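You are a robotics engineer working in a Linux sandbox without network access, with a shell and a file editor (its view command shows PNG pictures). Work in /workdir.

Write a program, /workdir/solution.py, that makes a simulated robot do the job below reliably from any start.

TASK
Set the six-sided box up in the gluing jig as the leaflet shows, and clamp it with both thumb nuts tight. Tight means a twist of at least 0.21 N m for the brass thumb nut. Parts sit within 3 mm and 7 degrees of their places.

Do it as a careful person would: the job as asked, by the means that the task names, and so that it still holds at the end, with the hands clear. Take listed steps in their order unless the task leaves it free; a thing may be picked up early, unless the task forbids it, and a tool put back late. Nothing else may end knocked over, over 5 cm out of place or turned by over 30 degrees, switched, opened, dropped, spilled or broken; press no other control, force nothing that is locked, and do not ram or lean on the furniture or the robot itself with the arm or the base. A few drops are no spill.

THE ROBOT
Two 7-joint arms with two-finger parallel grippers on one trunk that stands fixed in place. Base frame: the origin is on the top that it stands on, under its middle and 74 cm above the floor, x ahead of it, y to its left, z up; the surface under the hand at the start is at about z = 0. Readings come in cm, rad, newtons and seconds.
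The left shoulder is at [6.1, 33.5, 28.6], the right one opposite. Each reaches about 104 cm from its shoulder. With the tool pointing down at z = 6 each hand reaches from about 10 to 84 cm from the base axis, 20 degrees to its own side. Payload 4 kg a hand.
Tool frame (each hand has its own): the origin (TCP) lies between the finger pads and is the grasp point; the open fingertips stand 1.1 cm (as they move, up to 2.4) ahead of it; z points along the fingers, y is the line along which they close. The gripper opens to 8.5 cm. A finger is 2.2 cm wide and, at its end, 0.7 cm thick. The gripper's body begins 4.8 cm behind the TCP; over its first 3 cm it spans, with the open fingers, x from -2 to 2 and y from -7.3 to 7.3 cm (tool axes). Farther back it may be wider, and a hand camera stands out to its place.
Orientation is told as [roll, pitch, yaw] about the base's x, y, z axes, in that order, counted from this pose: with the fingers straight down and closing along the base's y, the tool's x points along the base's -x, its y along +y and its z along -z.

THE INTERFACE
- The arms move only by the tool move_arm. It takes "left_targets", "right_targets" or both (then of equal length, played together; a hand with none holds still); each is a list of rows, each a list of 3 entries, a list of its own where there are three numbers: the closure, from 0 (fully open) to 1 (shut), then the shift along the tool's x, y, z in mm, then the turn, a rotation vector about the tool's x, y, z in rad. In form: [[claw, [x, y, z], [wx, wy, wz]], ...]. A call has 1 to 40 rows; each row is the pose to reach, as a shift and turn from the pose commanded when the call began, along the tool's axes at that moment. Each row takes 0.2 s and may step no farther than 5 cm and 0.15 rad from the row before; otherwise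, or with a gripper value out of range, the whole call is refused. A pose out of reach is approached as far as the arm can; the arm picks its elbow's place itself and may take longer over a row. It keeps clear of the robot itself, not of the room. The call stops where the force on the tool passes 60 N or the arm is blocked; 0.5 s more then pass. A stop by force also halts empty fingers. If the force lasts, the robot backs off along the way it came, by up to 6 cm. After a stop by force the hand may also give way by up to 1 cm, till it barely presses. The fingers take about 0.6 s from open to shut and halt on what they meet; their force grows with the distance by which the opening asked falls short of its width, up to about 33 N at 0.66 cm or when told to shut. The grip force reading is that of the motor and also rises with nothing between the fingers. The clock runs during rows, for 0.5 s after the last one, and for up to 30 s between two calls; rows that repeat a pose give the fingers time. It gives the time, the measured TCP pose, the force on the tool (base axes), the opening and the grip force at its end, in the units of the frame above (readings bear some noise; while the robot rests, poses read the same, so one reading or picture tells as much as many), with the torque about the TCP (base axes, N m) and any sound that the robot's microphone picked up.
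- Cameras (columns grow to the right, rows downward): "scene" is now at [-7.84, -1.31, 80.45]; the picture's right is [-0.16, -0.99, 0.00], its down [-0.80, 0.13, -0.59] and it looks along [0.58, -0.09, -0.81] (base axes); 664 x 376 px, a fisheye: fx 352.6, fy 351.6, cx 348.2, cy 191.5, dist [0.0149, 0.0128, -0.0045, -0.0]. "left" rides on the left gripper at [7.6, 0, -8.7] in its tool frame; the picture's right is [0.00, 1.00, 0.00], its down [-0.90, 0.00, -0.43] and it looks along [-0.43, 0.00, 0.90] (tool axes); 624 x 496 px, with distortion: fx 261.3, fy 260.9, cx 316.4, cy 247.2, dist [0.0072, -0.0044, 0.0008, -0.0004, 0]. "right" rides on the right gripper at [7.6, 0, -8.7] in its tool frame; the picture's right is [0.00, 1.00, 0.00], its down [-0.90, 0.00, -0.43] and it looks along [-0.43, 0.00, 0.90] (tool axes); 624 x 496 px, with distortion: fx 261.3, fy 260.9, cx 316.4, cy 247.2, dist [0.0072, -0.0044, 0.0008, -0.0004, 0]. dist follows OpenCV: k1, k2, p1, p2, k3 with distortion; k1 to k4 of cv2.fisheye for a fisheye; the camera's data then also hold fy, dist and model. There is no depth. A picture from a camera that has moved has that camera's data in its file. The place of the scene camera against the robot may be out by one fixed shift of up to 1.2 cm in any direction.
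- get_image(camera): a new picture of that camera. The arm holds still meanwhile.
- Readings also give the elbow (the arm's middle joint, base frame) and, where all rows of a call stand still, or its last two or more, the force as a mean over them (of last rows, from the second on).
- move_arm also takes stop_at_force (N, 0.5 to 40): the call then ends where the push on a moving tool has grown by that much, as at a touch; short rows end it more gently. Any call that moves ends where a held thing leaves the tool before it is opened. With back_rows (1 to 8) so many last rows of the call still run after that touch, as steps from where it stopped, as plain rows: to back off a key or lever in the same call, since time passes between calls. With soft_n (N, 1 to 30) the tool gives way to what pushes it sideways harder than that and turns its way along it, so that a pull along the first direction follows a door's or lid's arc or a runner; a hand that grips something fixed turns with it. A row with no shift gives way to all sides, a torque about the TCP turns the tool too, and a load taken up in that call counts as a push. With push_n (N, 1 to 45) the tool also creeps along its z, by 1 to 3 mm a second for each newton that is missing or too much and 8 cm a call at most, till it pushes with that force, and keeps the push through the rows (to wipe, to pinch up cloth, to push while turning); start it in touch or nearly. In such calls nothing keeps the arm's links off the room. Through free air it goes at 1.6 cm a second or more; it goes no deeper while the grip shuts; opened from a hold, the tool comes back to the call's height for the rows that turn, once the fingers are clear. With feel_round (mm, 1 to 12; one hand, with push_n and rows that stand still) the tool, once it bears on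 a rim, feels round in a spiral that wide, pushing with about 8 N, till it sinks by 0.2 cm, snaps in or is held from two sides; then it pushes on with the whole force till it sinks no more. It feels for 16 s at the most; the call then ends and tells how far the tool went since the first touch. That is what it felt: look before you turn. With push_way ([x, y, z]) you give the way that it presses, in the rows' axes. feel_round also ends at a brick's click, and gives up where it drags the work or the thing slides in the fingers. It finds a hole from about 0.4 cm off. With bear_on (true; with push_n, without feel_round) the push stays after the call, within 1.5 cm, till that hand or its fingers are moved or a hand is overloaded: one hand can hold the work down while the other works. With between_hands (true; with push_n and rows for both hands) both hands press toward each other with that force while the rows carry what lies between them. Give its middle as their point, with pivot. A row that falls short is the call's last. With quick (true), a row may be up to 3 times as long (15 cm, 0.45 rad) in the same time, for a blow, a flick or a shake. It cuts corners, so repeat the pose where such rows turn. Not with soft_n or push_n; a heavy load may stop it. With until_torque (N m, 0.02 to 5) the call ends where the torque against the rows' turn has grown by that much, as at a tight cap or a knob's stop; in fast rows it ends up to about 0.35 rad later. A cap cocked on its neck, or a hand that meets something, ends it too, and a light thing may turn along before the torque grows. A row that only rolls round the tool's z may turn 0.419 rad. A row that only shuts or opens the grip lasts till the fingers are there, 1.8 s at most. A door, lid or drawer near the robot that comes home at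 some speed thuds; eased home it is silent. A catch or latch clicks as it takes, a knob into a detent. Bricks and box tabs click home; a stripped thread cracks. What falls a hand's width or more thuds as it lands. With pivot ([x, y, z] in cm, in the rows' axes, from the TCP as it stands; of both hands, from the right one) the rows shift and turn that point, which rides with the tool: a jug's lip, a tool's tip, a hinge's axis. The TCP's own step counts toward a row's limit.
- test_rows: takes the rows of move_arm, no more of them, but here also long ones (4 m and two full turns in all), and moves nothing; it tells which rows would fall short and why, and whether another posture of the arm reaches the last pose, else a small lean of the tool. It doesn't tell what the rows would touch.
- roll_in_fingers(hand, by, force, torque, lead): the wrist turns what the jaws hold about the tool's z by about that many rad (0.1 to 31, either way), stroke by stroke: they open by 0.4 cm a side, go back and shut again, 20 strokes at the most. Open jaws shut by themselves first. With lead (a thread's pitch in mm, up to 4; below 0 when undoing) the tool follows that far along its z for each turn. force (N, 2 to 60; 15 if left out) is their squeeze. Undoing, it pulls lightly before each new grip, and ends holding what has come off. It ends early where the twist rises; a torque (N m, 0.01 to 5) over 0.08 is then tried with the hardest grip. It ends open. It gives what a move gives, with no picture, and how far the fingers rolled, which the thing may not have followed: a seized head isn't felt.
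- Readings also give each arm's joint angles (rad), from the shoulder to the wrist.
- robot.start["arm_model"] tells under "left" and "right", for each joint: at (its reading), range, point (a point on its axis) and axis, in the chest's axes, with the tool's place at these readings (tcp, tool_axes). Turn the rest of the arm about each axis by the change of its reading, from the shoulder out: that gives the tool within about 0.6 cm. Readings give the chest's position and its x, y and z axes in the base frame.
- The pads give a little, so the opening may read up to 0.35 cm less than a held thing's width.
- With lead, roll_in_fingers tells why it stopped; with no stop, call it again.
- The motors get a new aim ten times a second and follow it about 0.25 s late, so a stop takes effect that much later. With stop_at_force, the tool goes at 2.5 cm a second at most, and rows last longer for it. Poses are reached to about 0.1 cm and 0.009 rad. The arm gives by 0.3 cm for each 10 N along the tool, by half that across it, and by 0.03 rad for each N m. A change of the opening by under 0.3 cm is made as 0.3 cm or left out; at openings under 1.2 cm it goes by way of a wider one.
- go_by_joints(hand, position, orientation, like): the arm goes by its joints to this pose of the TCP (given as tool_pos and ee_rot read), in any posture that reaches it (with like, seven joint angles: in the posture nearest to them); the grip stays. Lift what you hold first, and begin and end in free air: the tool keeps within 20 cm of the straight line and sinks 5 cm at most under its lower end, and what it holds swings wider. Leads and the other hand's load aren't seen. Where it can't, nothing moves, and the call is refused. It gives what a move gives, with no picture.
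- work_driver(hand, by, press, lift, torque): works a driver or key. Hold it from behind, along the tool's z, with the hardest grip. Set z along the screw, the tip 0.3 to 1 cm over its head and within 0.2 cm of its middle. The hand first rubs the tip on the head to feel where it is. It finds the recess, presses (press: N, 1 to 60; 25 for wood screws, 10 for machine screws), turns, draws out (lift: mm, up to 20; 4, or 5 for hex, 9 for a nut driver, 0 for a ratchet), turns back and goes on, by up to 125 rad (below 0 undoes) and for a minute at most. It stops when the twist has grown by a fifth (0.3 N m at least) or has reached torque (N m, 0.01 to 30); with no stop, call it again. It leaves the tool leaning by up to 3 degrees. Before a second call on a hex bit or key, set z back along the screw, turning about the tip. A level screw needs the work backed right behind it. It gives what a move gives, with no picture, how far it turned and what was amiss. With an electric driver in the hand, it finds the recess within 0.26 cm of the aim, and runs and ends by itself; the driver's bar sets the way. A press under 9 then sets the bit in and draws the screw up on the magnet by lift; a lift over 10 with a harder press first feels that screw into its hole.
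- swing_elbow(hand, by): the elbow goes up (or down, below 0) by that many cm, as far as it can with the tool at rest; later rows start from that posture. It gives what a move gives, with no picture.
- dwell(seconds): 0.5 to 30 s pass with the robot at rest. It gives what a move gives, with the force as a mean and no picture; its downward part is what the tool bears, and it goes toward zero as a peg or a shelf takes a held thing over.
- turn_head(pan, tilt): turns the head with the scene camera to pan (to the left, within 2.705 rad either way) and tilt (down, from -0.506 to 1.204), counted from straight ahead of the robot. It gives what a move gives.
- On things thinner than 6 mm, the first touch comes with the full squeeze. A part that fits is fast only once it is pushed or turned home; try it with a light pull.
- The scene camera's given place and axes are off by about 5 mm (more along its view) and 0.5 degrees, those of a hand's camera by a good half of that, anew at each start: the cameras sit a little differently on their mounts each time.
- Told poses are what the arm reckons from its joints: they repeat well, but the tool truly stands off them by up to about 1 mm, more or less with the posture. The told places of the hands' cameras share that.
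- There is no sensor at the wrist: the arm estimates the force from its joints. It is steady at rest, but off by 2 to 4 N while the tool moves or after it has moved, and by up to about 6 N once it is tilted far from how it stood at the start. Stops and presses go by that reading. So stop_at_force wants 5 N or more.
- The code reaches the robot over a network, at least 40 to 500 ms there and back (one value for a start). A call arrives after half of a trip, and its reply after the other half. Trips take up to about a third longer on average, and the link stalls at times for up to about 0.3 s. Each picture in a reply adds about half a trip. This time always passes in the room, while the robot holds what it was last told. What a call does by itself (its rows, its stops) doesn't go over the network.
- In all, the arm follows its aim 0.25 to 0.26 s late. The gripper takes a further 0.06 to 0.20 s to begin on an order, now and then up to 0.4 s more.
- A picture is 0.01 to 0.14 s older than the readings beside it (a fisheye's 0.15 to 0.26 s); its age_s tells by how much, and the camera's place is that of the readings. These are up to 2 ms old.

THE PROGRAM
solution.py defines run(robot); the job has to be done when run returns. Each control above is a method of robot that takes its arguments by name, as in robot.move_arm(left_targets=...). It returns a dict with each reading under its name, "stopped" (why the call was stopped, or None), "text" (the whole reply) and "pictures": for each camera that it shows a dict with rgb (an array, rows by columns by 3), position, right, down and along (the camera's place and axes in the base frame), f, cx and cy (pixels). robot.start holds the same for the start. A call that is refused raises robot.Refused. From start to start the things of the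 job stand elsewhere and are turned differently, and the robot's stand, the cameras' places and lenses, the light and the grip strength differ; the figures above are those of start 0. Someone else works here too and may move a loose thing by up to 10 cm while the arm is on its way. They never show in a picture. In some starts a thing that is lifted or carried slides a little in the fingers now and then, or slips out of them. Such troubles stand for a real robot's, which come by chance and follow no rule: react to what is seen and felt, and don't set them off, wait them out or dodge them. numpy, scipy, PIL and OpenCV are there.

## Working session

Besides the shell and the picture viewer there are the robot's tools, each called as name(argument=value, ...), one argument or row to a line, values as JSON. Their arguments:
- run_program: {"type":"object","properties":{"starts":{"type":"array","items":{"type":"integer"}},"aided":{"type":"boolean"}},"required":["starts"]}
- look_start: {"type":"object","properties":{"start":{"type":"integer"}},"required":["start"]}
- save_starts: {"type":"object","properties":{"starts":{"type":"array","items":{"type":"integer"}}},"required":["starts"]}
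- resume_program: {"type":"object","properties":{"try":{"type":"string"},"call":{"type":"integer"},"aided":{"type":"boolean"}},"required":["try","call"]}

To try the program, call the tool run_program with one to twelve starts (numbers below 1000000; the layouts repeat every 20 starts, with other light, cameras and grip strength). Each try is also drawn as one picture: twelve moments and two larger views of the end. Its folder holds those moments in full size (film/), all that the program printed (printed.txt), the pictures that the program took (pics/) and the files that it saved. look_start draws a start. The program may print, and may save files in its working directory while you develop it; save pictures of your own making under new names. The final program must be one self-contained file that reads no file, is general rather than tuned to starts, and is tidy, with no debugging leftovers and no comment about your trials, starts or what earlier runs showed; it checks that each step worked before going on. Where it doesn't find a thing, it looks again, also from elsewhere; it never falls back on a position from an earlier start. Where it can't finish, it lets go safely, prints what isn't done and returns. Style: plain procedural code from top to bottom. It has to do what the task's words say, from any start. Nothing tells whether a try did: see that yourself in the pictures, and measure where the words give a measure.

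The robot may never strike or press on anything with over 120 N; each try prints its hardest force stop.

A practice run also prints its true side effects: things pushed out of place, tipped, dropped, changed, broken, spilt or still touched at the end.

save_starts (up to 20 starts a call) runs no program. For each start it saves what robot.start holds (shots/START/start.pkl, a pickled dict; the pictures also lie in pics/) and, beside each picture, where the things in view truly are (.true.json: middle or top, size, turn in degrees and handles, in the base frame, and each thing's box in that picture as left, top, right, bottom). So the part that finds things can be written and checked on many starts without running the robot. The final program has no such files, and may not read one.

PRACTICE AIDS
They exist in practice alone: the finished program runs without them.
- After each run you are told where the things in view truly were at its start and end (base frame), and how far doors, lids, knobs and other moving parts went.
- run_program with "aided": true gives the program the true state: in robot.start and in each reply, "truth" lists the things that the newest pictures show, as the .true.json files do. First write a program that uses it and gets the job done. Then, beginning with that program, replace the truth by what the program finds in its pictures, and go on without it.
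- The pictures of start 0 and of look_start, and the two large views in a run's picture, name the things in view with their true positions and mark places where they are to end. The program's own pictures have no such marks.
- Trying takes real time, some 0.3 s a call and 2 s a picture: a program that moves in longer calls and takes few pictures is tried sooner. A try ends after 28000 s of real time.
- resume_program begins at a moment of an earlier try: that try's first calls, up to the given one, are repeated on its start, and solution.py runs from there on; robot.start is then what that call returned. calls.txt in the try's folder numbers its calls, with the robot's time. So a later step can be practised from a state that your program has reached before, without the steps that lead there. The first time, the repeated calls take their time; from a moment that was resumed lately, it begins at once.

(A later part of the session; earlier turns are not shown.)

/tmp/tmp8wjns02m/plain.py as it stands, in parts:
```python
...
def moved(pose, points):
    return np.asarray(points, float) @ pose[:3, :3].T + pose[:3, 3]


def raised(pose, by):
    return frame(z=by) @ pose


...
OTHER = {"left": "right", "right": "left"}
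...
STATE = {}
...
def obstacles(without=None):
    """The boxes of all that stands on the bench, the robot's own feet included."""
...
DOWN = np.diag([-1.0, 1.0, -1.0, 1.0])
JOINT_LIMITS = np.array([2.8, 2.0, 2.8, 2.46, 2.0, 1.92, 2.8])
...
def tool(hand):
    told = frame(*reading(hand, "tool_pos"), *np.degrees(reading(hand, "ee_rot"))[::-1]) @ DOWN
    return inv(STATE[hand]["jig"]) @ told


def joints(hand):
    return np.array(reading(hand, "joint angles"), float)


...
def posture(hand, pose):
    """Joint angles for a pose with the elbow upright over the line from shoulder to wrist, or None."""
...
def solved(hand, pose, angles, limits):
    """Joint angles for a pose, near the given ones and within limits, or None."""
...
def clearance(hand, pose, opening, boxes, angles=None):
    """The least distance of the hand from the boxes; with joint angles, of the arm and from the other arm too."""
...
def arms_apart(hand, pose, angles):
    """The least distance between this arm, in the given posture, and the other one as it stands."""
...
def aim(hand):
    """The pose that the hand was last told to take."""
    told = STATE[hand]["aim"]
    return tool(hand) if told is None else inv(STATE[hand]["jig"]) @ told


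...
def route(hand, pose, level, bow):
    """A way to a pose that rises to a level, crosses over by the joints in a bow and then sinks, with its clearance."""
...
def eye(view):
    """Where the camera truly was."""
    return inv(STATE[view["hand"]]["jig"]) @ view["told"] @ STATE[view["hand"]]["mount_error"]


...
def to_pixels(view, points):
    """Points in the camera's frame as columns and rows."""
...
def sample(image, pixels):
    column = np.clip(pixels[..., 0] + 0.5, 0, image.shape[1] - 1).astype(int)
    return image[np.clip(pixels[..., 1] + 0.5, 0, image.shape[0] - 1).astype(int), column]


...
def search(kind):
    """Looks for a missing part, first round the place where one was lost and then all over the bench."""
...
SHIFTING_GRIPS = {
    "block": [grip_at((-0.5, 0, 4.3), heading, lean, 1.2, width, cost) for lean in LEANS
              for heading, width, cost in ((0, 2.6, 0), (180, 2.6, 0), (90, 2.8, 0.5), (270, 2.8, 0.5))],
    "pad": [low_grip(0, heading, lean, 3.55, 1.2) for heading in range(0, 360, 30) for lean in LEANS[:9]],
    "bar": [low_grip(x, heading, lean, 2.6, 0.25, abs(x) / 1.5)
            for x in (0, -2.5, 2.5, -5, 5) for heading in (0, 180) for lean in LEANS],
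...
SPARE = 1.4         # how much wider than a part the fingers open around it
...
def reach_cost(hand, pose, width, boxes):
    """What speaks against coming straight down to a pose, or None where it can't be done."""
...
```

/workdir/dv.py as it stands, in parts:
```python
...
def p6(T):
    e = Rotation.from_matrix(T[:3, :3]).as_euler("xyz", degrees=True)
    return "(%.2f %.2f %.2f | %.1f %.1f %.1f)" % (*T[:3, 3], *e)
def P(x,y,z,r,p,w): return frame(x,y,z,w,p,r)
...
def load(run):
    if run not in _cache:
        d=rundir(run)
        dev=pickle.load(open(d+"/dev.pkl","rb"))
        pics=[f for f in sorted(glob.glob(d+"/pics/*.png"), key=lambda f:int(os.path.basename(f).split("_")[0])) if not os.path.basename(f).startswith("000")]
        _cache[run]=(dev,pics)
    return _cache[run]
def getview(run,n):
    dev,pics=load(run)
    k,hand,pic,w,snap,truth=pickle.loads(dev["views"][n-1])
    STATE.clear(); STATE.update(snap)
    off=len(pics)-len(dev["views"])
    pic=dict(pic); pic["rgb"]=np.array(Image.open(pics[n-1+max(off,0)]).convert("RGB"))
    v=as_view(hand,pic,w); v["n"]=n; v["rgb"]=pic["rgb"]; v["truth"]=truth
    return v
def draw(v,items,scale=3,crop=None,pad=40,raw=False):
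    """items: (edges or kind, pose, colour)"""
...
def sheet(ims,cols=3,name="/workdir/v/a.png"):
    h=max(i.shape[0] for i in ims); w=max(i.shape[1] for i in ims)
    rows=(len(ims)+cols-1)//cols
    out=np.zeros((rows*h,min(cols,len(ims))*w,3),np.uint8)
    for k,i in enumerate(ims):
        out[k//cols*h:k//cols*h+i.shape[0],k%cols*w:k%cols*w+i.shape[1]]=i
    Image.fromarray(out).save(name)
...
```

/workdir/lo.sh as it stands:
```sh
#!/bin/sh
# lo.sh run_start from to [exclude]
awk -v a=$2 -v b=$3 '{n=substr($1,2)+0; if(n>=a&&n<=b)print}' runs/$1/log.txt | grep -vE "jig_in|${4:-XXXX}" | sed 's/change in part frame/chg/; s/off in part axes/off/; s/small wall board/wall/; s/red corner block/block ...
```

View /workdir/v/a.png

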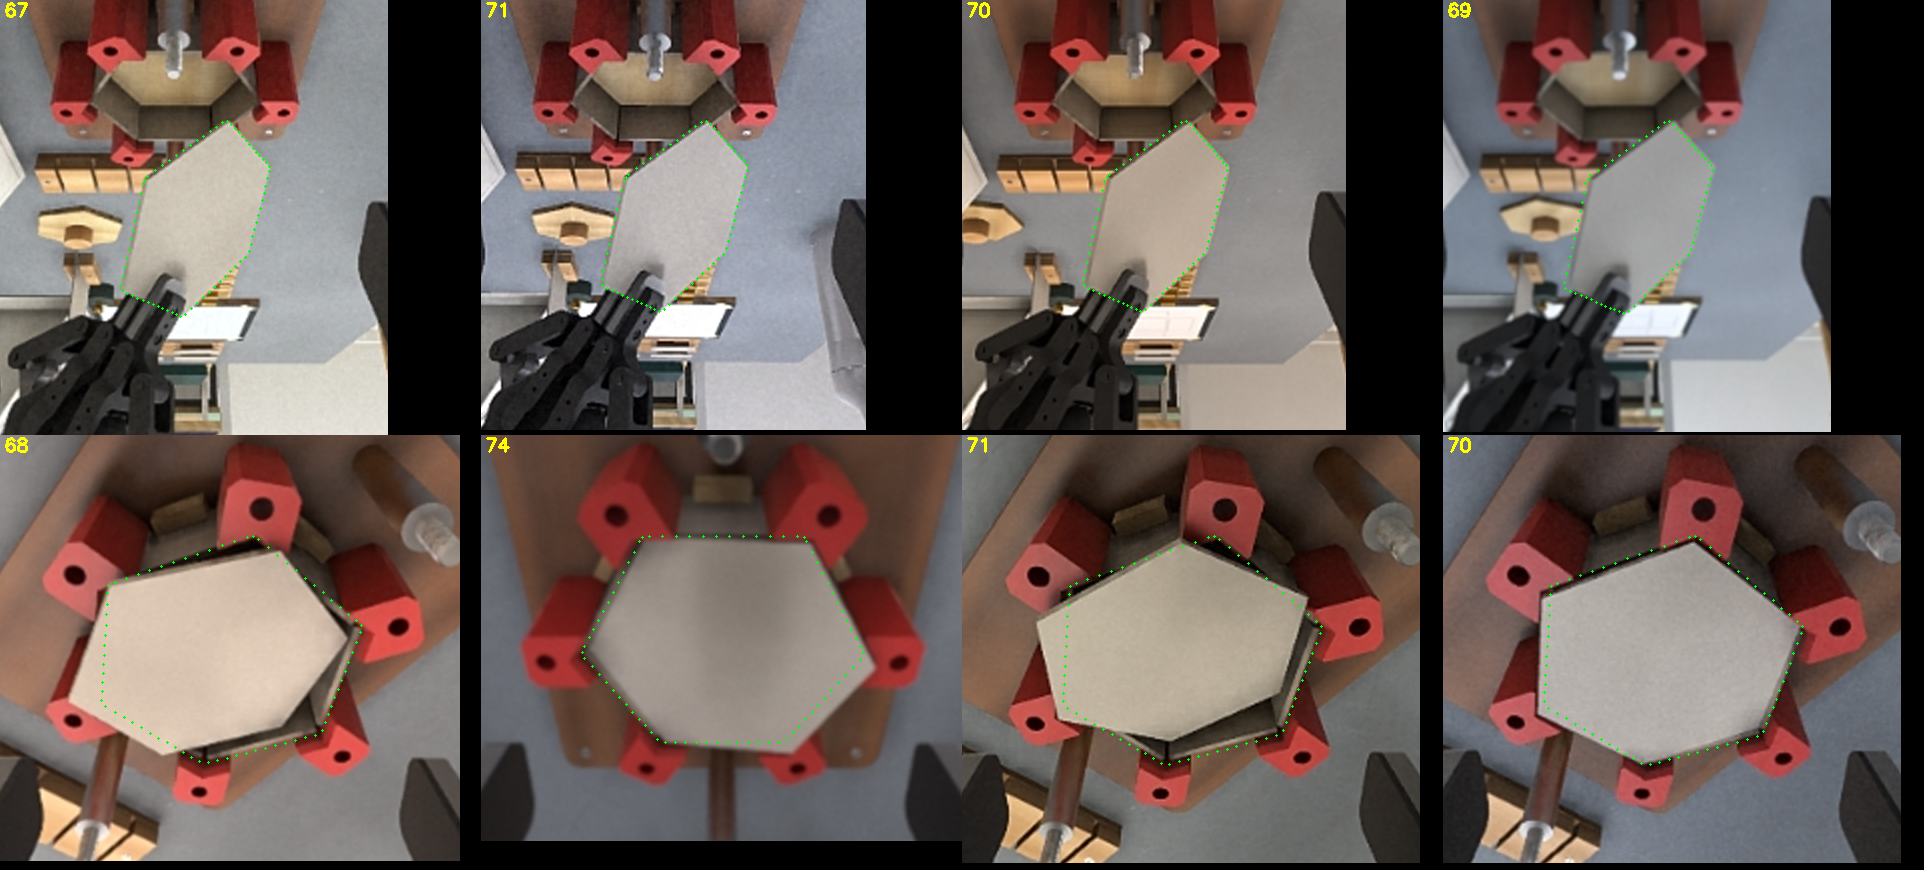

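```bash
cd /workdir && python3 - <<'E'
import re,glob
import numpy as np
for d in sorted(glob.glob("runs/016_start*")):
    L=open(d+"/log.txt").read().split("\n")
    for i,l in enumerate(L):
        m=re.search(r"measure_grip (\w+) (\w+) pic (\d+) support (\S+) change in part frame \((.*)\)",l)
        if m:
            v=[float(x) for x in m[5].replace("|","").split()]
            t=re.search(r"TRUE held (.*) off in part axes \[(.*?)\] tilt (\S+)",L[i-1])
            tv=[float(x) for x in t[2].split()] if t else [0,0,0]
            if m[2]=="False" or np.abs(v[:3]).max()>0.2 or np.abs(v[3:]).max()>1.5 or np.abs(tv).max()>0.27:
                print(d[-2:],l.split()[0],m[1][0],m[2][0],"pic",m[3],m[4],m[5],"| TRUE",t[1][-5:],tv,t[3])
E
./lo.sh 016_start49 425 460 "spot|TRUE"; ./lo.sh 016_start44 376 392 "spot|TRUE"
```

```text
40 [336 r T pic 67 0.75 0.32 -0.03 0.00 | 0.0 0.0 0.1 | TRUE board [0.08, 0.02, 0.1] 52
40 [358 l T pic 70 0.79 0.06 -0.01 0.03 | -0.0 0.1 -0.1 | TRUE g pad [0.06, 0.09, 1.06] 0
40 [376 l T pic 71 0.73 0.01 0.03 0.01 | -0.0 -0.8 0.3 | TRUE g pad [0.02, 0.14, 1.07] 1
40 [394 l T pic 72 0.71 0.12 0.04 0.01 | -0.0 -6.2 0.6 | TRUE g pad [-0.02, 0.07, 1.06] 6
40 [413 l T pic 73 0.62 0.07 -0.05 -0.02 | 0.0 -1.5 0.3 | TRUE g pad [0.07, -0.03, 1.01] 2
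40 [430 l T pic 75 0.79 0.06 -0.00 0.08 | 0.0 0.1 0.0 | TRUE g pad [0.07, 0.07, 1.18] 1
40 [448 l T pic 76 0.72 0.15 0.06 0.03 | -0.0 -8.0 0.8 | TRUE g pad [0.01, 0.1, 1.13] 8
40 [466 l T pic 77 0.69 0.06 -0.02 -0.01 | -0.0 -2.2 -0.1 | TRUE g pad [0.13, 0.04, 1.05] 2
40 [485 l T pic 78 0.68 0.06 -0.02 -0.01 | 0.1 -1.3 0.4 | TRUE g pad [0.12, -0.01, 1.07] 2
40 [502 l T pic 80 0.78 0.08 -0.00 0.06 | -0.0 0.1 -0.2 | TRUE g pad [0.1, 0.11, 1.15] 0
40 [520 l T pic 81 0.75 0.14 0.04 0.03 | 0.0 -6.6 0.6 | TRUE g pad [0.01, 0.09, 1.08] 7
40 [538 l T pic 82 0.62 0.03 -0.01 -0.02 | -0.0 -1.6 -0.1 | TRUE g pad [0.06, 0.02, 1.07] 2
40 [557 l T pic 83 0.78 0.05 -0.03 -0.02 | 0.0 -1.2 0.2 | TRUE g pad [0.14, -0.02, 1.08] 2
40 [574 l T pic 85 0.81 0.06 -0.01 0.09 | 0.0 0.0 0.2 | TRUE g pad [0.13, 0.05, 1.14] 0
40 [592 l T pic 86 0.75 0.14 0.06 0.03 | -0.0 -7.5 0.4 | TRUE g pad [0.0, 0.09, 1.07] 7
40 [610 l T pic 87 0.69 0.05 -0.01 -0.02 | -0.0 -1.7 0.1 | TRUE g pad [0.06, 0.08, 1.04] 2
40 [629 l T pic 88 0.73 0.05 -0.02 -0.01 | 0.0 -1.0 0.2 | TRUE g pad [0.09, 0.01, 1.04] 2
41 [341 r T pic 65 0.90 0.03 -0.03 -0.29 | -0.0 -0.4 -0.0 | TRUE block [0.12, 0.05, -0.32] 0
41 [378 r T pic 71 0.70 0.28 0.01 0.00 | 0.0 0.0 0.0 | TRUE board [-0.09, -0.0, 0.02] 52
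42 [367 l T pic 72 0.79 0.02 -0.08 0.01 | 0.1 0.1 -0.5 | TRUE g pad [-0.02, -0.12, 1.08] 0
42 [425 r T pic 80 0.77 -0.03 0.01 0.00 | -0.0 -0.0 0.0 | TRUE p bar [8.51, 4.92, -7.39] 0
43 [366 l T pic 75 0.69 0.05 0.04 -0.02 | 0.2 0.1 -0.2 | TRUE g pad [-0.07, 0.01, 1.04] 0
43 [425 r T pic 83 0.68 -0.03 0.05 0.01 | 0.1 0.1 0.0 | TRUE p bar [8.63, 4.85, -7.28] 0
44 [373 l T pic 74 0.79 0.09 -0.02 0.01 | 0.1 0.1 0.0 | TRUE g pad [0.08, -0.07, 1.09] 1
45 [64 l T pic 20 0.66 -0.06 0.00 -0.01 | -0.0 0.1 0.0 | TRUE board [0.17, -0.04, -0.64] 0
45 [70 r T pic 21 0.95 0.06 -0.00 -1.43 | -0.0 0.3 -0.0 | TRUE board [0.06, -0.14, -1.34] 0
45 [162 r T pic 33 0.89 0.04 0.00 -0.36 | -0.0 0.5 0.0 | TRUE board [0.03, 0.09, -0.33] 0
45 [186 r T pic 38 0.90 -0.02 0.00 -0.45 | -0.0 -0.3 0.0 | TRUE board [-0.07, -0.16, -0.41] 0
46 [391 l T pic 72 0.69 0.06 -0.03 -0.01 | 0.2 0.4 0.4 | TRUE g pad [0.16, -0.04, 1.05] 0
46 [427 r T pic 78 0.68 -0.00 0.02 -0.01 | 0.0 -0.0 -0.0 | TRUE p bar [9.78, -0.07, -7.2] 0
48 [207 l F pic 46 0.42 0.00 0.00 0.00 | 0.0 0.0 0.0 | TRUE board [0.01, 0.06, 0.09] 0
49 [365 l T pic 71 0.78 -0.03 0.01 0.02 | 0.0 0.2 0.4 | TRUE g pad [-0.08, -0.04, 1.0] 0
49 [402 r T pic 77 0.74 -0.03 -0.06 -0.00 | -0.0 0.0 -0.0 | TRUE p bar [5.0, -8.47, -7.18] 0
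50 [342 r T pic 70 0.95 0.50 -0.11 -0.00 | -0.0 0.0 0.1 | TRUE board [-0.01, 0.07, 0.07] 52
50 [362 l T pic 73 0.84 0.07 -0.12 0.03 | 0.1 0.1 0.2 | TRUE g pad [0.07, -0.02, 1.06] 0
50 [380 l T pic 74 0.58 0.04 -0.03 0.06 | -0.8 -0.4 1.1 | TRUE g pad [0.09, 0.01, 1.2] 5
50 [398 l T pic 75 0.58 0.02 -0.02 0.03 | -0.3 -0.2 0.4 | TRUE g pad [0.1, -0.0, 1.07] 5
50 [417 l T pic 76 0.60 0.05 -0.04 -0.06 | -4.1 -2.2 0.3 | TRUE g pad [0.09, 0.05, 1.03] 5
50 [433 l T pic 78 0.82 0.05 -0.08 0.05 | 0.1 0.1 -0.1 | TRUE g pad [0.18, -0.05, 1.16] 0
50 [451 l T pic 79 0.71 0.13 -0.16 0.06 | -7.6 -4.3 0.9 | TRUE g pad [0.07, 0.06, 1.07] 9
50 [469 l T pic 80 0.68 0.04 -0.04 -0.06 | -3.2 -1.8 -0.1 | TRUE g pad [0.12, 0.01, 0.97] 3
50 [488 l T pic 81 0.64 0.02 -0.06 -0.05 | -1.6 -1.0 0.6 | TRUE g pad [0.05, 0.02, 1.03] 2
50 [519 l T pic 85 0.63 0.06 -0.10 -0.16 | 0.1 0.1 -4.4 | TRUE g pad [0.17, -0.05, 0.91] 0
50 [553 l F pic 90 0.47 0.00 0.00 0.00 | -0.0 0.0 0.0 | TRUE g pad [0.1, 0.14, 1.0] 16
50 [577 l T pic 95 0.53 0.12 -0.18 -0.24 | -12.3 -8.3 2.0 | TRUE g pad [0.09, 0.09, 0.85] 18
50 [602 l F pic 100 0.32 0.00 0.00 0.00 | -0.0 0.0 -0.0 | TRUE g pad [0.11, 0.21, 0.73] 20
50 [619 l T pic 102 0.83 0.04 -0.09 0.05 | 0.2 0.1 0.3 | TRUE g pad [0.13, -0.03, 1.17] 1
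50 [637 l T pic 103 0.69 0.16 -0.17 0.07 | -8.6 -4.9 1.2 | TRUE g pad [0.04, 0.03, 1.14] 10
50 [655 l T pic 104 0.40 0.05 -0.10 -0.10 | -6.1 -4.2 4.2 | TRUE g pad [0.09, -0.01, 0.96] 7
50 [674 l T pic 105 0.58 -0.00 -0.04 -0.25 | -4.0 -2.4 1.7 | TRUE g pad [0.09, -0.0, 0.86] 5
51 [92 r T pic 24 0.88 -0.07 0.00 -0.18 | 0.0 1.9 -0.0 | TRUE board [-0.02, -0.04, -0.28] 2
51 [128 r T pic 29 0.89 -0.04 0.00 -0.48 | 0.0 -0.2 -0.0 | TRUE board [0.02, 0.06, -0.52] 0
51 [391 r T pic 87 0.63 -0.04 -0.96 -1.23 | -12.9 0.0 0.0 | TRUE block [-0.07, -0.33, -1.26] 13
[426] lower_into True off (-0.00 -0.01 -0.06 | 0 0 0) force [0.3, 0.4, 2.2]
[428] set_down True
[431] look_again nut pic 80 sup 0.82 at (15.99 -44.08 0.00 | 0 0 -82.8) -> (15.99 -44.08 -0.00 | 0 0 -94.6) moved 0.08 4.6
[437] pick right nut True width 3.01 part (16.00 -44.00 0.00 | 0 0 -90.0) grip (0.00 0.00 2.73 | 0 0 150.0)
[441] measure_grip right True pic 81 sup 0.74 chg (-0.07 -0.00 -0.01 | -0.1 -0.2 0)
[444] lower_into True off (0.00 -0.00 0.01 | 0.1 0.2 0.1) force [0.3, -1.1, 3.0]
[446] mv right (-0.02 9.75 13.75 | 179.9 0.3 -72.7) [-1.5, -1.6, -1.5] [0.03, 0.03, -0.08] 3.01 row 8 touch; the commanded pose now lies on th 
[447] start_thread True (-0.02 9.75 13.75 | 179.9 0.3 -72.7) [-2.7, -2.2, -0.1]
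[447] insert True
[449] MARK tighten 0
[449] travel FAILED right to (0.00 -9.80 17.93 | 180.0 0 120.0)
[449] tighten False
[449] MARK tighten 0
[449] travel FAILED right to (0.00 -9.80 17.93 | 180.0 0 120.0)
[449] tighten False
[449] work RESULT tightening nut 1
[451] cpu 98
[376] lower_into True off (0.00 -0.03 -0.07 | 0 0.1 0) force [-1.2, 1.4, 1.9]
[376] insert True
[380] check_seat pad True pic 75 sup 0.96 at (-0.05 -0.05 5.91 | -0.8 0.3 0) off (-0.05 -0.05 -0.09 | -0.8 0.3 0)
[380] MARK set_part bar 0
[384] look_again bar pic 76 sup 0.26 at (19.38 -28.76 -0.02 | 0 0 -177.8) -> (19.40 -28.59 -0.03 | 0 -0.1 177.8) moved 0.09 0.2
[390] pick right bar True width 2.59 part (19.45 -28.66 -0.01 | 0 0 177.7) grip (4.20 0.00 2.88 | 0 30.0 0)
[390] travel FAILED right to (-0.00 -4.21 16.76 | 180.0 -30.0 90.0)
[390] insert False
[390] MARK set_part bar 0
```

```bash
cd /workdir && grep -h "travel FAILED" runs/016_start{44,47,48,49,50,51}/log.txt | cut -c1-90; cat >> dv.py <<'E'
def getmark(run,call):
    dev,_=load(run); STATE.clear(); STATE.update(pickle.loads(dev["marks"][call]))
def setlog(run,call):
    """put the arms as they stood after a call"""
    dev,_=load(run); r=STATE["reading"]=dict(STATE["reading"])
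    for c,control,args,t,h,pose,force,w,j,out in dev["log"]:
        if c<=call:
            T=P(*[float(x) for x in pose.strip("()").replace("|","").split()]); told=STATE[h]["jig"]@T
            r[h+'_tool_pos']=told[:3,3]; r[h+'_ee_rot']=Rotation.from_matrix((told@DOWN)[:3,:3]).as_euler('xyz'); r[h+'_joint angles']=j; r[h+"_width"]=w; STATE[h]['aim']=None
E
cat > x.py <<'E'
from dv import *
def diag(hand,pose):
    print("joints",joints(hand),"->",posture(hand,pose),"tool",p6(tool(hand)),"other",p6(tool(OTHER[hand])))
    start=aim(hand); limits=np.maximum(JOINT_LIMITS, np.abs(joints(hand)) + 0.05)
    for level in (0,15,19,23,28,34,42):
        ts,te=(raised(one, max(0, level - one[2, 3])) for one in (start, pose))
        print(level,"first",solved(hand,ts,joints(hand),limits),"last",posture(hand,te),"%.1f"%route(hand,pose,level,0)[0])
getmark("runs/016_start49",449); diag("right",P(0,-9.8,17.93,180,0,120))
getmark("runs/016_start44",390); diag("right",P(0,-4.21,16.76,180,-30,90))
E
python3 x.py
```

```text
[390 846s] travel FAILED right to (-0.00 -4.21 16.76 | 180.0 -30.0 90.0)
[407 876s] travel FAILED right to (-0.00 -4.16 16.78 | 180.0 -30.0 90.0)
[424 906s] travel FAILED right to (-0.00 -4.22 16.77 | 180.0 -30.0 90.0)
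[441 935s] travel FAILED right to (-0.00 -4.19 16.77 | 180.0 -30.0 90.0)
[38 106s] travel FAILED right to (-12.32 -19.98 28.06 | 180.0 -5.0 -30.0)
[330 754s] travel FAILED right to (-12.32 -19.98 28.06 | 180.0 -5.0 -30.0)
[387 927s] travel FAILED right to (-12.32 -19.98 28.06 | 180.0 -5.0 -30.0)
[410 1024s] travel FAILED right to (-12.32 -19.98 28.06 | 180.0 -5.0 -30.0)
[433 1120s] travel FAILED right to (-12.32 -19.98 28.06 | 180.0 -5.0 -30.0)
[235 556s] travel FAILED right to (4.66 -43.85 12.91 | 179.9 -19.8 75.3)
[236 560s] travel FAILED right to (4.66 -43.85 12.91 | 179.9 -19.8 75.3)
[521 1384s] travel FAILED right to (8.47 -46.08 18.22 | 180.0 -5.0 120.0)
[577 1560s] travel FAILED right to (8.51 -46.09 18.22 | 180.0 -5.0 120.0)
[699 1962s] travel FAILED right to (8.47 -46.07 18.22 | 180.0 -5.0 120.0)
[449 1167s] travel FAILED right to (0.00 -9.80 17.93 | 180.0 0.0 120.0)
[449 1167s] travel FAILED right to (0.00 -9.80 17.93 | 180.0 0.0 120.0)
[292 749s] travel FAILED right to (-20.96 -34.44 12.22 | -180.0 40.0 45.1)
[293 758s] travel FAILED right to (-20.87 -34.35 12.10 | -180.0 48.0 45.1)
[451 1202s] travel FAILED right to (13.08 -44.75 18.23 | 180.0 -5.0 120.0)
[487 1322s] travel FAILED right to (17.77 -42.96 18.23 | 180.0 -5.0 120.0)
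[522 1457s] travel FAILED right to (17.77 -42.96 18.23 | 180.0 -5.0 120.0)
[557 1595s] travel FAILED right to (17.77 -42.96 18.23 | 180.0 -5.0 120.0)
[592 1710s] travel FAILED right to (17.05 -43.88 18.23 | 180.0 -5.0 120.0)
joints [ 1.55  0.89  0.99  1.21 -0.73  1.39 -1.89] -> [0.89 0.39 0.   1.81 0.   0.94 1.21] tool (0.07 9.77 17.71 | 179.9 0.3 -72.7) other (-0.01 26.99 32.97 | 180.0 -0.1 -0.2)
0 first [ 1.55  0.89  1.    1.21 -0.73  1.39 -1.89] last [0.89 0.39 0.   1.81 0.   0.94 1.21] -3.2
15 first [ 1.55  0.89  1.    1.21 -0.73  1.39 -1.89] last [0.89 0.39 0.   1.81 0.   0.94 1.21] -3.2
19 first [ 1.55  0.88  1.    1.19 -0.71  1.42 -1.9 ] last [0.89 0.38 0.   1.8  0.   0.97 1.21] -3.2
23 first [ 1.53  0.84  1.    1.11 -0.68  1.5  -1.94] last [0.89 0.33 0.   1.72 0.   1.09 1.21] -2.8
28 first [ 1.5   0.8   1.    0.99 -0.65  1.63 -1.99] last [0.89 0.28 0.   1.62 0.   1.24 1.21] -1.8
34 first [ 1.44  0.78  1.    0.79 -0.66  1.8  -2.05] last [0.89 0.25 0.   1.47 0.   1.43 1.21] -0.2
42 first None last [0.89 0.24 0.   1.22 0.   1.68 1.21] -99.0
joints [ 0.51  0.46  0.02  2.33 -1.18 -0.27  0.69] -> [ 0.71  0.35  0.    2.11 -0.92  0.5   1.64] tool (15.23 -28.34 9.84 | -179.9 -29.8 -2.3) other (0.02 26.96 33.06 | 179.9 -0.1 0.1)
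0 first [ 0.51  0.46  0.02  2.34 -1.17 -0.28  0.67] last [ 0.71  0.35  0.    2.11 -0.92  0.5   1.64] -5.8
15 first [ 0.54  0.31  0.05  2.28 -1.93 -0.26  1.47] last [ 0.71  0.35  0.    2.11 -0.92  0.5   1.64] -4.0
19 first None last [ 0.71  0.3   0.    2.08 -0.81  0.55  1.52] -99.0
23 first None last [ 0.71  0.23  0.    2.01 -0.68  0.65  1.36] -99.0
28 first None last [ 0.71  0.16  0.    1.92 -0.56  0.79  1.21] -99.0
34 first None last [ 0.71  0.1   0.    1.78 -0.48  0.96  1.08] -99.0
42 first None last [ 0.71  0.07  0.    1.56 -0.42  1.19  0.95] -99.0
```

```bash
cd /workdir && ./lo.sh 016_start47 30 60 | grep -E "spot|travel" | cut -c1-200;  ./lo.sh 016_start47 355 402 "TRUE" | cut -c1-170; python3 - <<'E'
import pickle
d=pickle.load(open('/workdir/shots/7/start.pkl','rb'))
print(d['arm_model']['right']['range'])
E
```

```text
[38] travel FAILED right to (-12.32 -19.98 28.06 | 180.0 -5.0 -30.0)
[41] spot pic 14 block 1.00(-17.91 -33.60 -0.00 | 0 0 -26.9) 1.00(-7.29 -47.69 -0.00 | -0.1 0 24.8) 0.90(5.86 -14.67 -0.00 | 0 0 -4.6) 0.83(-4.62 -15.90 -0.00 | -0.1
[41] spot pic 14 bar 0.57(7.89 -25.24 -0.00 | 0 0.1 176.2)
[41] spot pic 14 nut 0.90(-14.31 -43.58 -0.00 | 0 0 7.7) 0.81(-10.25 -32.27 -0.00 | 0 0 -3.8)
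[44] spot pic 15 block 0.90(-17.97 -33.60 -0.00 | 0 0 -29.1) 0.88(-4.70 -15.93 -0.00 | -0.1 0.1 143.3) 0.88(-1.23 -37.69 -0.00 | 0 0.1 86.7) 0.86(-7.36 -47.68 -0.00 
[44] spot pic 15 bar 0.96(7.80 -25.41 -0.00 | 0 0 177.4)
[44] spot pic 15 nut 0.90(-14.37 -43.53 -0.00 | 0 0 3.0) 0.79(-10.32 -32.23 0.00 | 0 0 0.5)
[46] spot pic 16 block 0.90(-7.35 -47.73 -0.00 | 0 0 19.9) 0.81(-1.22 -37.74 -0.00 | 0.1 0 86.0) 0.76(5.80 -14.67 -0.01 | 0.1 0 -4.4) 0.55(-9.95 -48.43 0.00 | 0 0 -8
[46] spot pic 16 bar 0.92(7.84 -25.44 -0.00 | 0 0 177.4)
[46] spot pic 16 nut 0.82(-10.32 -32.26 -0.00 | 0 0 -0.4)
[51] spot pic 17 wall 0.99(-6.11 19.50 0.60 | 0 0.1 90.0) 0.97(-2.47 19.52 0.60 | 0 0 90.0) 0.97(1.11 19.52 0.60 | 0 0 90.4) 0.96(4.73 19.51 0.60 | 0 0 89.9) 0.95(11
[51] spot pic 17 board 0.98(-4.24 33.52 5.91 | 89.9 0 90.1)
[51] spot pic 17 pad 0.88(15.40 33.75 -0.02 | -0.1 0.1 50.4)
[357] lower_into True off (0.02 0.03 -0.02 | 0.1 0 -0.1) force [1.0, -1.5, 4.0]
[359] set_down True
[363] look_again block pic 72 sup 0.49 at (20.02 -30.81 -0.01 | 0 0.1 88.9) -> (20.01 -32.06 0.00 | 0.1 0.1 -90.6) moved 0.06 0.6
[369] pick right block True width 2.59 part (20.00 -32.00 0.00 | 0 0 -90.0) grip (-0.71 0.00 5.98 | 0 -10.0 0)
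[371] measure_grip right True pic 73 sup 0.86 chg (0.02 -0.01 0.03 | 0 0.2 0)
[374] lower_into True off (-0.01 -0.03 0.04 | 0 0 0) force [1.2, -2.0, 2.1]
[374] insert True
[378] check_seat block True pic 74 sup 0.87 at (-3.64 -6.42 1.18 | 0.9 0.2 -120.3) off (-0.02 0.06 -0.02 | 0.9 0.2 -0.3)
[378] MARK set_part block 5
[378] plan_shift block NONE
[378] MARK set_part block 5
[378] MARK search block
[387] go_by_joints right (-12.35 -20.00 28.06 | 179.9 -5.2 -29.9) [0.4, -0.5, -1.4] [0.16, 0.08, 0.08] 8.51 refused: it found no way there; nothing moved 
[387] travel FAILED right to (-12.32 -19.98 28.06 | 180.0 -5.0 -30.0)
[390] spot pic 78 block 0.89(-4.49 -5.20 -0.00 | 0 0 -117.6) 0.81(-8.31 1.43 0.00 | 0 0 179.5) 0.60(6.89 1.47 0.00 | 0 0.1 4.7)
[401] spot pic 82 block 0.71(-19.60 -1.18 -0.00 | 0 0.1 -108.4) 0.63(3.47 7.40 0.00 | 0 -0.1 60.6) 0.58(-4.41 -6.08 0.01 | 0 0 -121.3) 0.58(-21.79 0.54 -0.00 | 0 -0.
[401] plan_shift block NONE
[401] MARK set_part block 5
[401] MARK search block
[[-3.05433, 3.05433], [-2.19911, 2.19911], [-3.05433, 3.05433], [0.03491, 2.53073], [-3.05433, 3.05433], [-2.04204, 2.04204], [-3.05433, 3.05433]]
```

```bash
cd /workdir && cat > x.py <<'E'
from dv import *
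import time
getmark("runs/016_start47",378)
print([p6(p) for p in STATE["loose"]["block"]], p6(tool("left")))
part=STATE["loose"]["block"][0]
for hand in ("right","left"):
  for g in SHIFTING_GRIPS["block"]:
    pose=part@g["tool"]; low=posture(hand,pose); high=posture(hand,raised(pose,7))
    if low is not None:
        print(hand,p6(g["tool"]@DOWN),low,high is not None, "%.1f %.1f"%(clearance(hand,pose,g["width"]+SPARE,obstacles(without=part),low),arms_apart(hand,pose,low)),reach_cost(hand,pose,g["width"],obstacles(without=part)))
E
python3 x.py
```

```text
[] (4.81 47.05 33.04 | 179.9 -0.3 0.2)Traceback (most recent call last):
  File "/workdir/x.py", line 5, in <module>
    part=STATE["loose"]["block"][0]
         ~~~~~~~~~~~~~~~~~~~~~~~^^^
IndexError: list index out of range
```

```bash
cd /workdir && sed -i 's/getmark("runs\/016_start47",378)/getview("runs\/016_start47",74)/' x.py && python3 x.py
```

```text
['(-19.61 -1.21 -0.01 | -0.1 0.1 -107.4)', '(-21.56 -0.06 -0.00 | 0.0 0.0 -14.9)'] (4.81 47.05 33.04 | 179.9 -0.3 0.2)
right (-0.71 0.00 5.48 | 0.0 -10.0 0.0) [ 1.44  0.46 -0.    2.42 -0.08  0.43 -0.1 ] True -2.6 28.7 None
right (-0.91 0.00 5.43 | 0.0 -20.0 0.0) [ 1.41  0.55  0.    2.27 -0.08  0.66 -0.07] True -1.2 23.7 None
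right (-0.50 -0.41 5.42 | 0.0 -20.0 90.0) [1.92 0.5  0.   2.46 0.63 0.48 0.32] True -2.9 31.2 None
right (-1.10 0.00 5.34 | 0.0 -30.0 0.0) [ 1.39  0.67  0.    2.12 -0.08  0.88 -0.06] True -1.2 19.2 None
right (-0.50 -0.59 5.33 | -0.0 -30.0 90.0) [2.05 0.61 0.   2.36 0.62 0.65 0.2 ] True -4.4 31.0 None
right (-1.27 0.00 5.22 | 0.0 -40.0 0.0) [ 1.38  0.79  0.    1.97 -0.08  1.07 -0.05] True -2.0 15.2 None
right (-0.50 -0.76 5.21 | -0.0 -40.0 90.0) [ 2.15  0.73 -0.    2.26  0.59  0.82  0.13] True -4.0 31.5 None
right (-1.39 0.00 5.10 | 0.0 -48.0 0.0) [ 1.37  0.89  0.    1.86 -0.08  1.23 -0.04] True -2.7 12.8 None
right (-0.50 -0.88 5.09 | 0.0 -48.0 90.0) [ 2.21  0.83 -0.    2.17  0.57  0.95  0.1 ] True -3.9 32.1 None
right (-0.50 0.88 5.09 | 0.0 -48.0 -90.0) [ 0.52  0.83  0.    2.41 -0.89  0.78  0.1 ] True -0.1 39.6 None
left (-0.50 0.00 5.50 | 0.0 0.0 0.0) [ 1.53  0.67 -0.    1.83 -0.    0.64 -2.8 ] True -4.0 6.5 None
left (-0.50 0.00 5.50 | 0.0 0.0 180.0) [ 1.53  0.67 -0.    1.83 -0.    0.64  0.35] True -4.0 6.5 None
left (-0.50 0.00 5.49 | 0.0 0.0 90.0) [ 1.53  0.67 -0.    1.83 -0.    0.64  1.92] True -4.0 4.4 None
left (-0.50 0.00 5.49 | 0.0 0.0 -90.0) [ 1.53  0.67 -0.    1.83 -0.    0.64 -1.23] True -4.0 0.2 None
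left (-0.71 0.00 5.48 | 0.0 10.0 180.0) [ 1.48  0.6  -0.    2.02 -0.18  0.37  0.56] True -2.7 6.6 None
left (-0.50 0.21 5.47 | -0.0 10.0 90.0) [ 1.42  0.71 -0.    1.76 -0.23  0.76  2.2 ] True -0.9 1.9 None
left (-0.50 -0.21 5.47 | 0.0 10.0 -90.0) [ 1.65  0.66  0.    1.89  0.31  0.58 -1.61] True -8.2 2.2 None
left (-0.71 0.00 5.48 | 0.0 -10.0 0.0) [ 1.48  0.61 -0.    2.02 -0.18  0.37 -2.58] True -2.7 6.6 None
left (-0.29 -0.00 5.48 | 0.0 -10.0 180.0) [1.57 0.76 0.   1.64 0.07 0.91 0.26] True -5.2 3.7 None
left (-0.50 -0.21 5.47 | 0.0 -10.0 90.0) [1.65 0.66 0.   1.89 0.31 0.58 1.53] True -8.2 6.3 None
left (-0.50 0.21 5.47 | 0.0 -10.0 -90.0) [ 1.42  0.71 -0.    1.76 -0.23  0.76 -0.94] True -0.9 -1.0 None
left (-0.91 0.00 5.43 | 0.0 20.0 180.0) [ 1.42  0.58 -0.01  2.19 -1.18  0.16  1.6 ] True -1.2 7.0 None
left (-0.50 0.41 5.42 | 0.0 20.0 90.0) [ 1.32  0.78  0.    1.67 -0.37  0.92  2.39] True 0.7 -2.9 None
left (-0.50 -0.41 5.42 | 0.0 20.0 -90.0) [ 1.78  0.67  0.    1.93  0.64  0.61 -2.02] True -10.2 4.4 None
left (-0.91 0.00 5.43 | 0.0 -20.0 0.0) [ 1.42  0.58 -0.01  2.19 -1.18  0.16 -1.54] True -1.2 7.0 None
left (-0.09 -0.00 5.43 | 0.0 -20.0 180.0) [1.6  0.87 0.   1.45 0.1  1.17 0.22] True -6.2 -0.7 None
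left (-0.50 -0.41 5.42 | 0.0 -20.0 90.0) [1.78 0.67 0.   1.93 0.64 0.61 1.13] True -10.2 8.4 None
left (-0.50 0.41 5.42 | 0.0 -20.0 -90.0) [ 1.32  0.78  0.    1.67 -0.37  0.92 -0.75] True 0.7 -2.9 None
left (-1.10 0.00 5.34 | 0.0 30.0 180.0) [ 1.35  0.61  0.    2.34  0.77 -0.37 -0.27] True -1.7 7.3 None
left (-0.50 0.59 5.33 | 0.0 30.0 90.0) [ 1.24  0.86  0.    1.57 -0.47  1.09  2.51] True 0.7 -6.8 None
left (-0.50 -0.59 5.33 | 0.0 30.0 -90.0) [ 1.9   0.72  0.    1.94  0.89  0.7  -2.35] True -10.3 6.8 None
left (0.10 -0.00 5.34 | 0.0 -30.0 180.0) [1.62 1.   0.   1.23 0.13 1.42 0.2 ] True -6.8 -4.2 None
left (-0.50 -0.59 5.33 | -0.0 -30.0 90.0) [1.9  0.72 0.   1.94 0.89 0.7  0.79] True -10.3 9.1 None
left (-0.50 0.59 5.33 | 0.0 -30.0 -90.0) [ 1.24  0.86  0.    1.57 -0.47  1.09 -0.63] True 0.7 -6.8 None
left (-0.50 0.76 5.21 | 0.0 40.0 90.0) [ 1.17  0.96  0.    1.46 -0.54  1.26  2.59] True 0.7 -8.1 None
left (-0.50 -0.76 5.21 | 0.0 40.0 -90.0) [ 2.01  0.8   0.    1.94  1.03  0.83 -2.58] True -7.6 9.3 None
left (0.27 -0.00 5.22 | 0.0 -40.0 180.0) [1.64 1.14 0.   1.01 0.15 1.68 0.2 ] True -7.4 -6.3 None
left (-0.50 -0.76 5.21 | -0.0 -40.0 90.0) [2.01 0.8  0.   1.94 1.03 0.83 0.56] True -7.6 9.9 None
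left (-0.50 0.76 5.21 | 0.0 -40.0 -90.0) [ 1.17  0.96  0.    1.46 -0.54  1.26 -0.56] True 0.6 -8.1 None
left (-0.50 0.88 5.09 | -0.0 48.0 90.0) [ 1.13  1.06  0.    1.37 -0.59  1.4   2.63] True 0.7 -7.9 None
left (-0.50 -0.88 5.09 | 0.0 48.0 -90.0) [ 2.08  0.88  0.    1.91  1.1   0.95 -2.72] True -6.0 10.4 None
left (0.39 -0.00 5.10 | 0.0 -48.0 180.0) [1.65 1.27 0.   0.8  0.17 1.89 0.21] False -7.9 -4.9 None
left (-0.50 -0.88 5.09 | 0.0 -48.0 90.0) [2.08 0.88 0.   1.91 1.1  0.95 0.42] True -6.0 10.4 None
left (-0.50 0.88 5.09 | 0.0 -48.0 -90.0) [ 1.13  1.06  0.    1.37 -0.59  1.4  -0.52] True -0.1 -7.9 None
```

```bash
cd /workdir && cat > x.py <<'E'
from dv import *
ims=[]
for s,c,ns in ((45,(36.8,-8.4),range(66,90)),(48,(44.5,-38.9),range(55,100)),(51,(16.5,6.0),range(52,80)),(51,(54.6,-31.7),range(88,120))):
    best=[]
    for n in ns:
        try: v=getview(f"runs/016_start{s}",n)
        except IndexError: break
        p=moved(inv(eye(v))@inv(STATE[v["hand"]]["jig"]),[*c,1.3]); px=to_pixels(v,p)
        if p[2]>0 and 40<px[0]<584 and 40<px[1]<400 and sample(v["free"],px): best.append((norm(p),n,px))
    best.sort(key=lambda b:b[0]); print(s,[(round(b[0]),b[1]) for b in best[:8]])
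    for d,n,px in best[:4]:
        v=getview(f"runs/016_start{s}",n); r=1150/d
        im=draw(v,[],scale=6,crop=(max(px[0]-r,0),max(px[1]-r,0),px[0]+r,px[1]+r)); im=cv2.resize(im,(450,450)); 
        ims.append((255*(im/255.)**0.6).astype(np.uint8))
sheet(ims,4)
E
python3 x.py
```

```text
45 [(20, 71), (20, 66), (23, 73), (26, 67), (26, 72), (27, 75), (27, 76), (27, 68)]
48 [(19, 84), (20, 92), (20, 68), (20, 76), (21, 57), (26, 86), (26, 77), (26, 70)]
51 [(19, 53), (20, 71), (21, 67), (21, 60), (24, 64), (27, 56), (27, 63), (27, 72)]
51 [(20, 102), (20, 116), (27, 103), (27, 117), (27, 118), (28, 104), (31, 95), (31, 109)]
```

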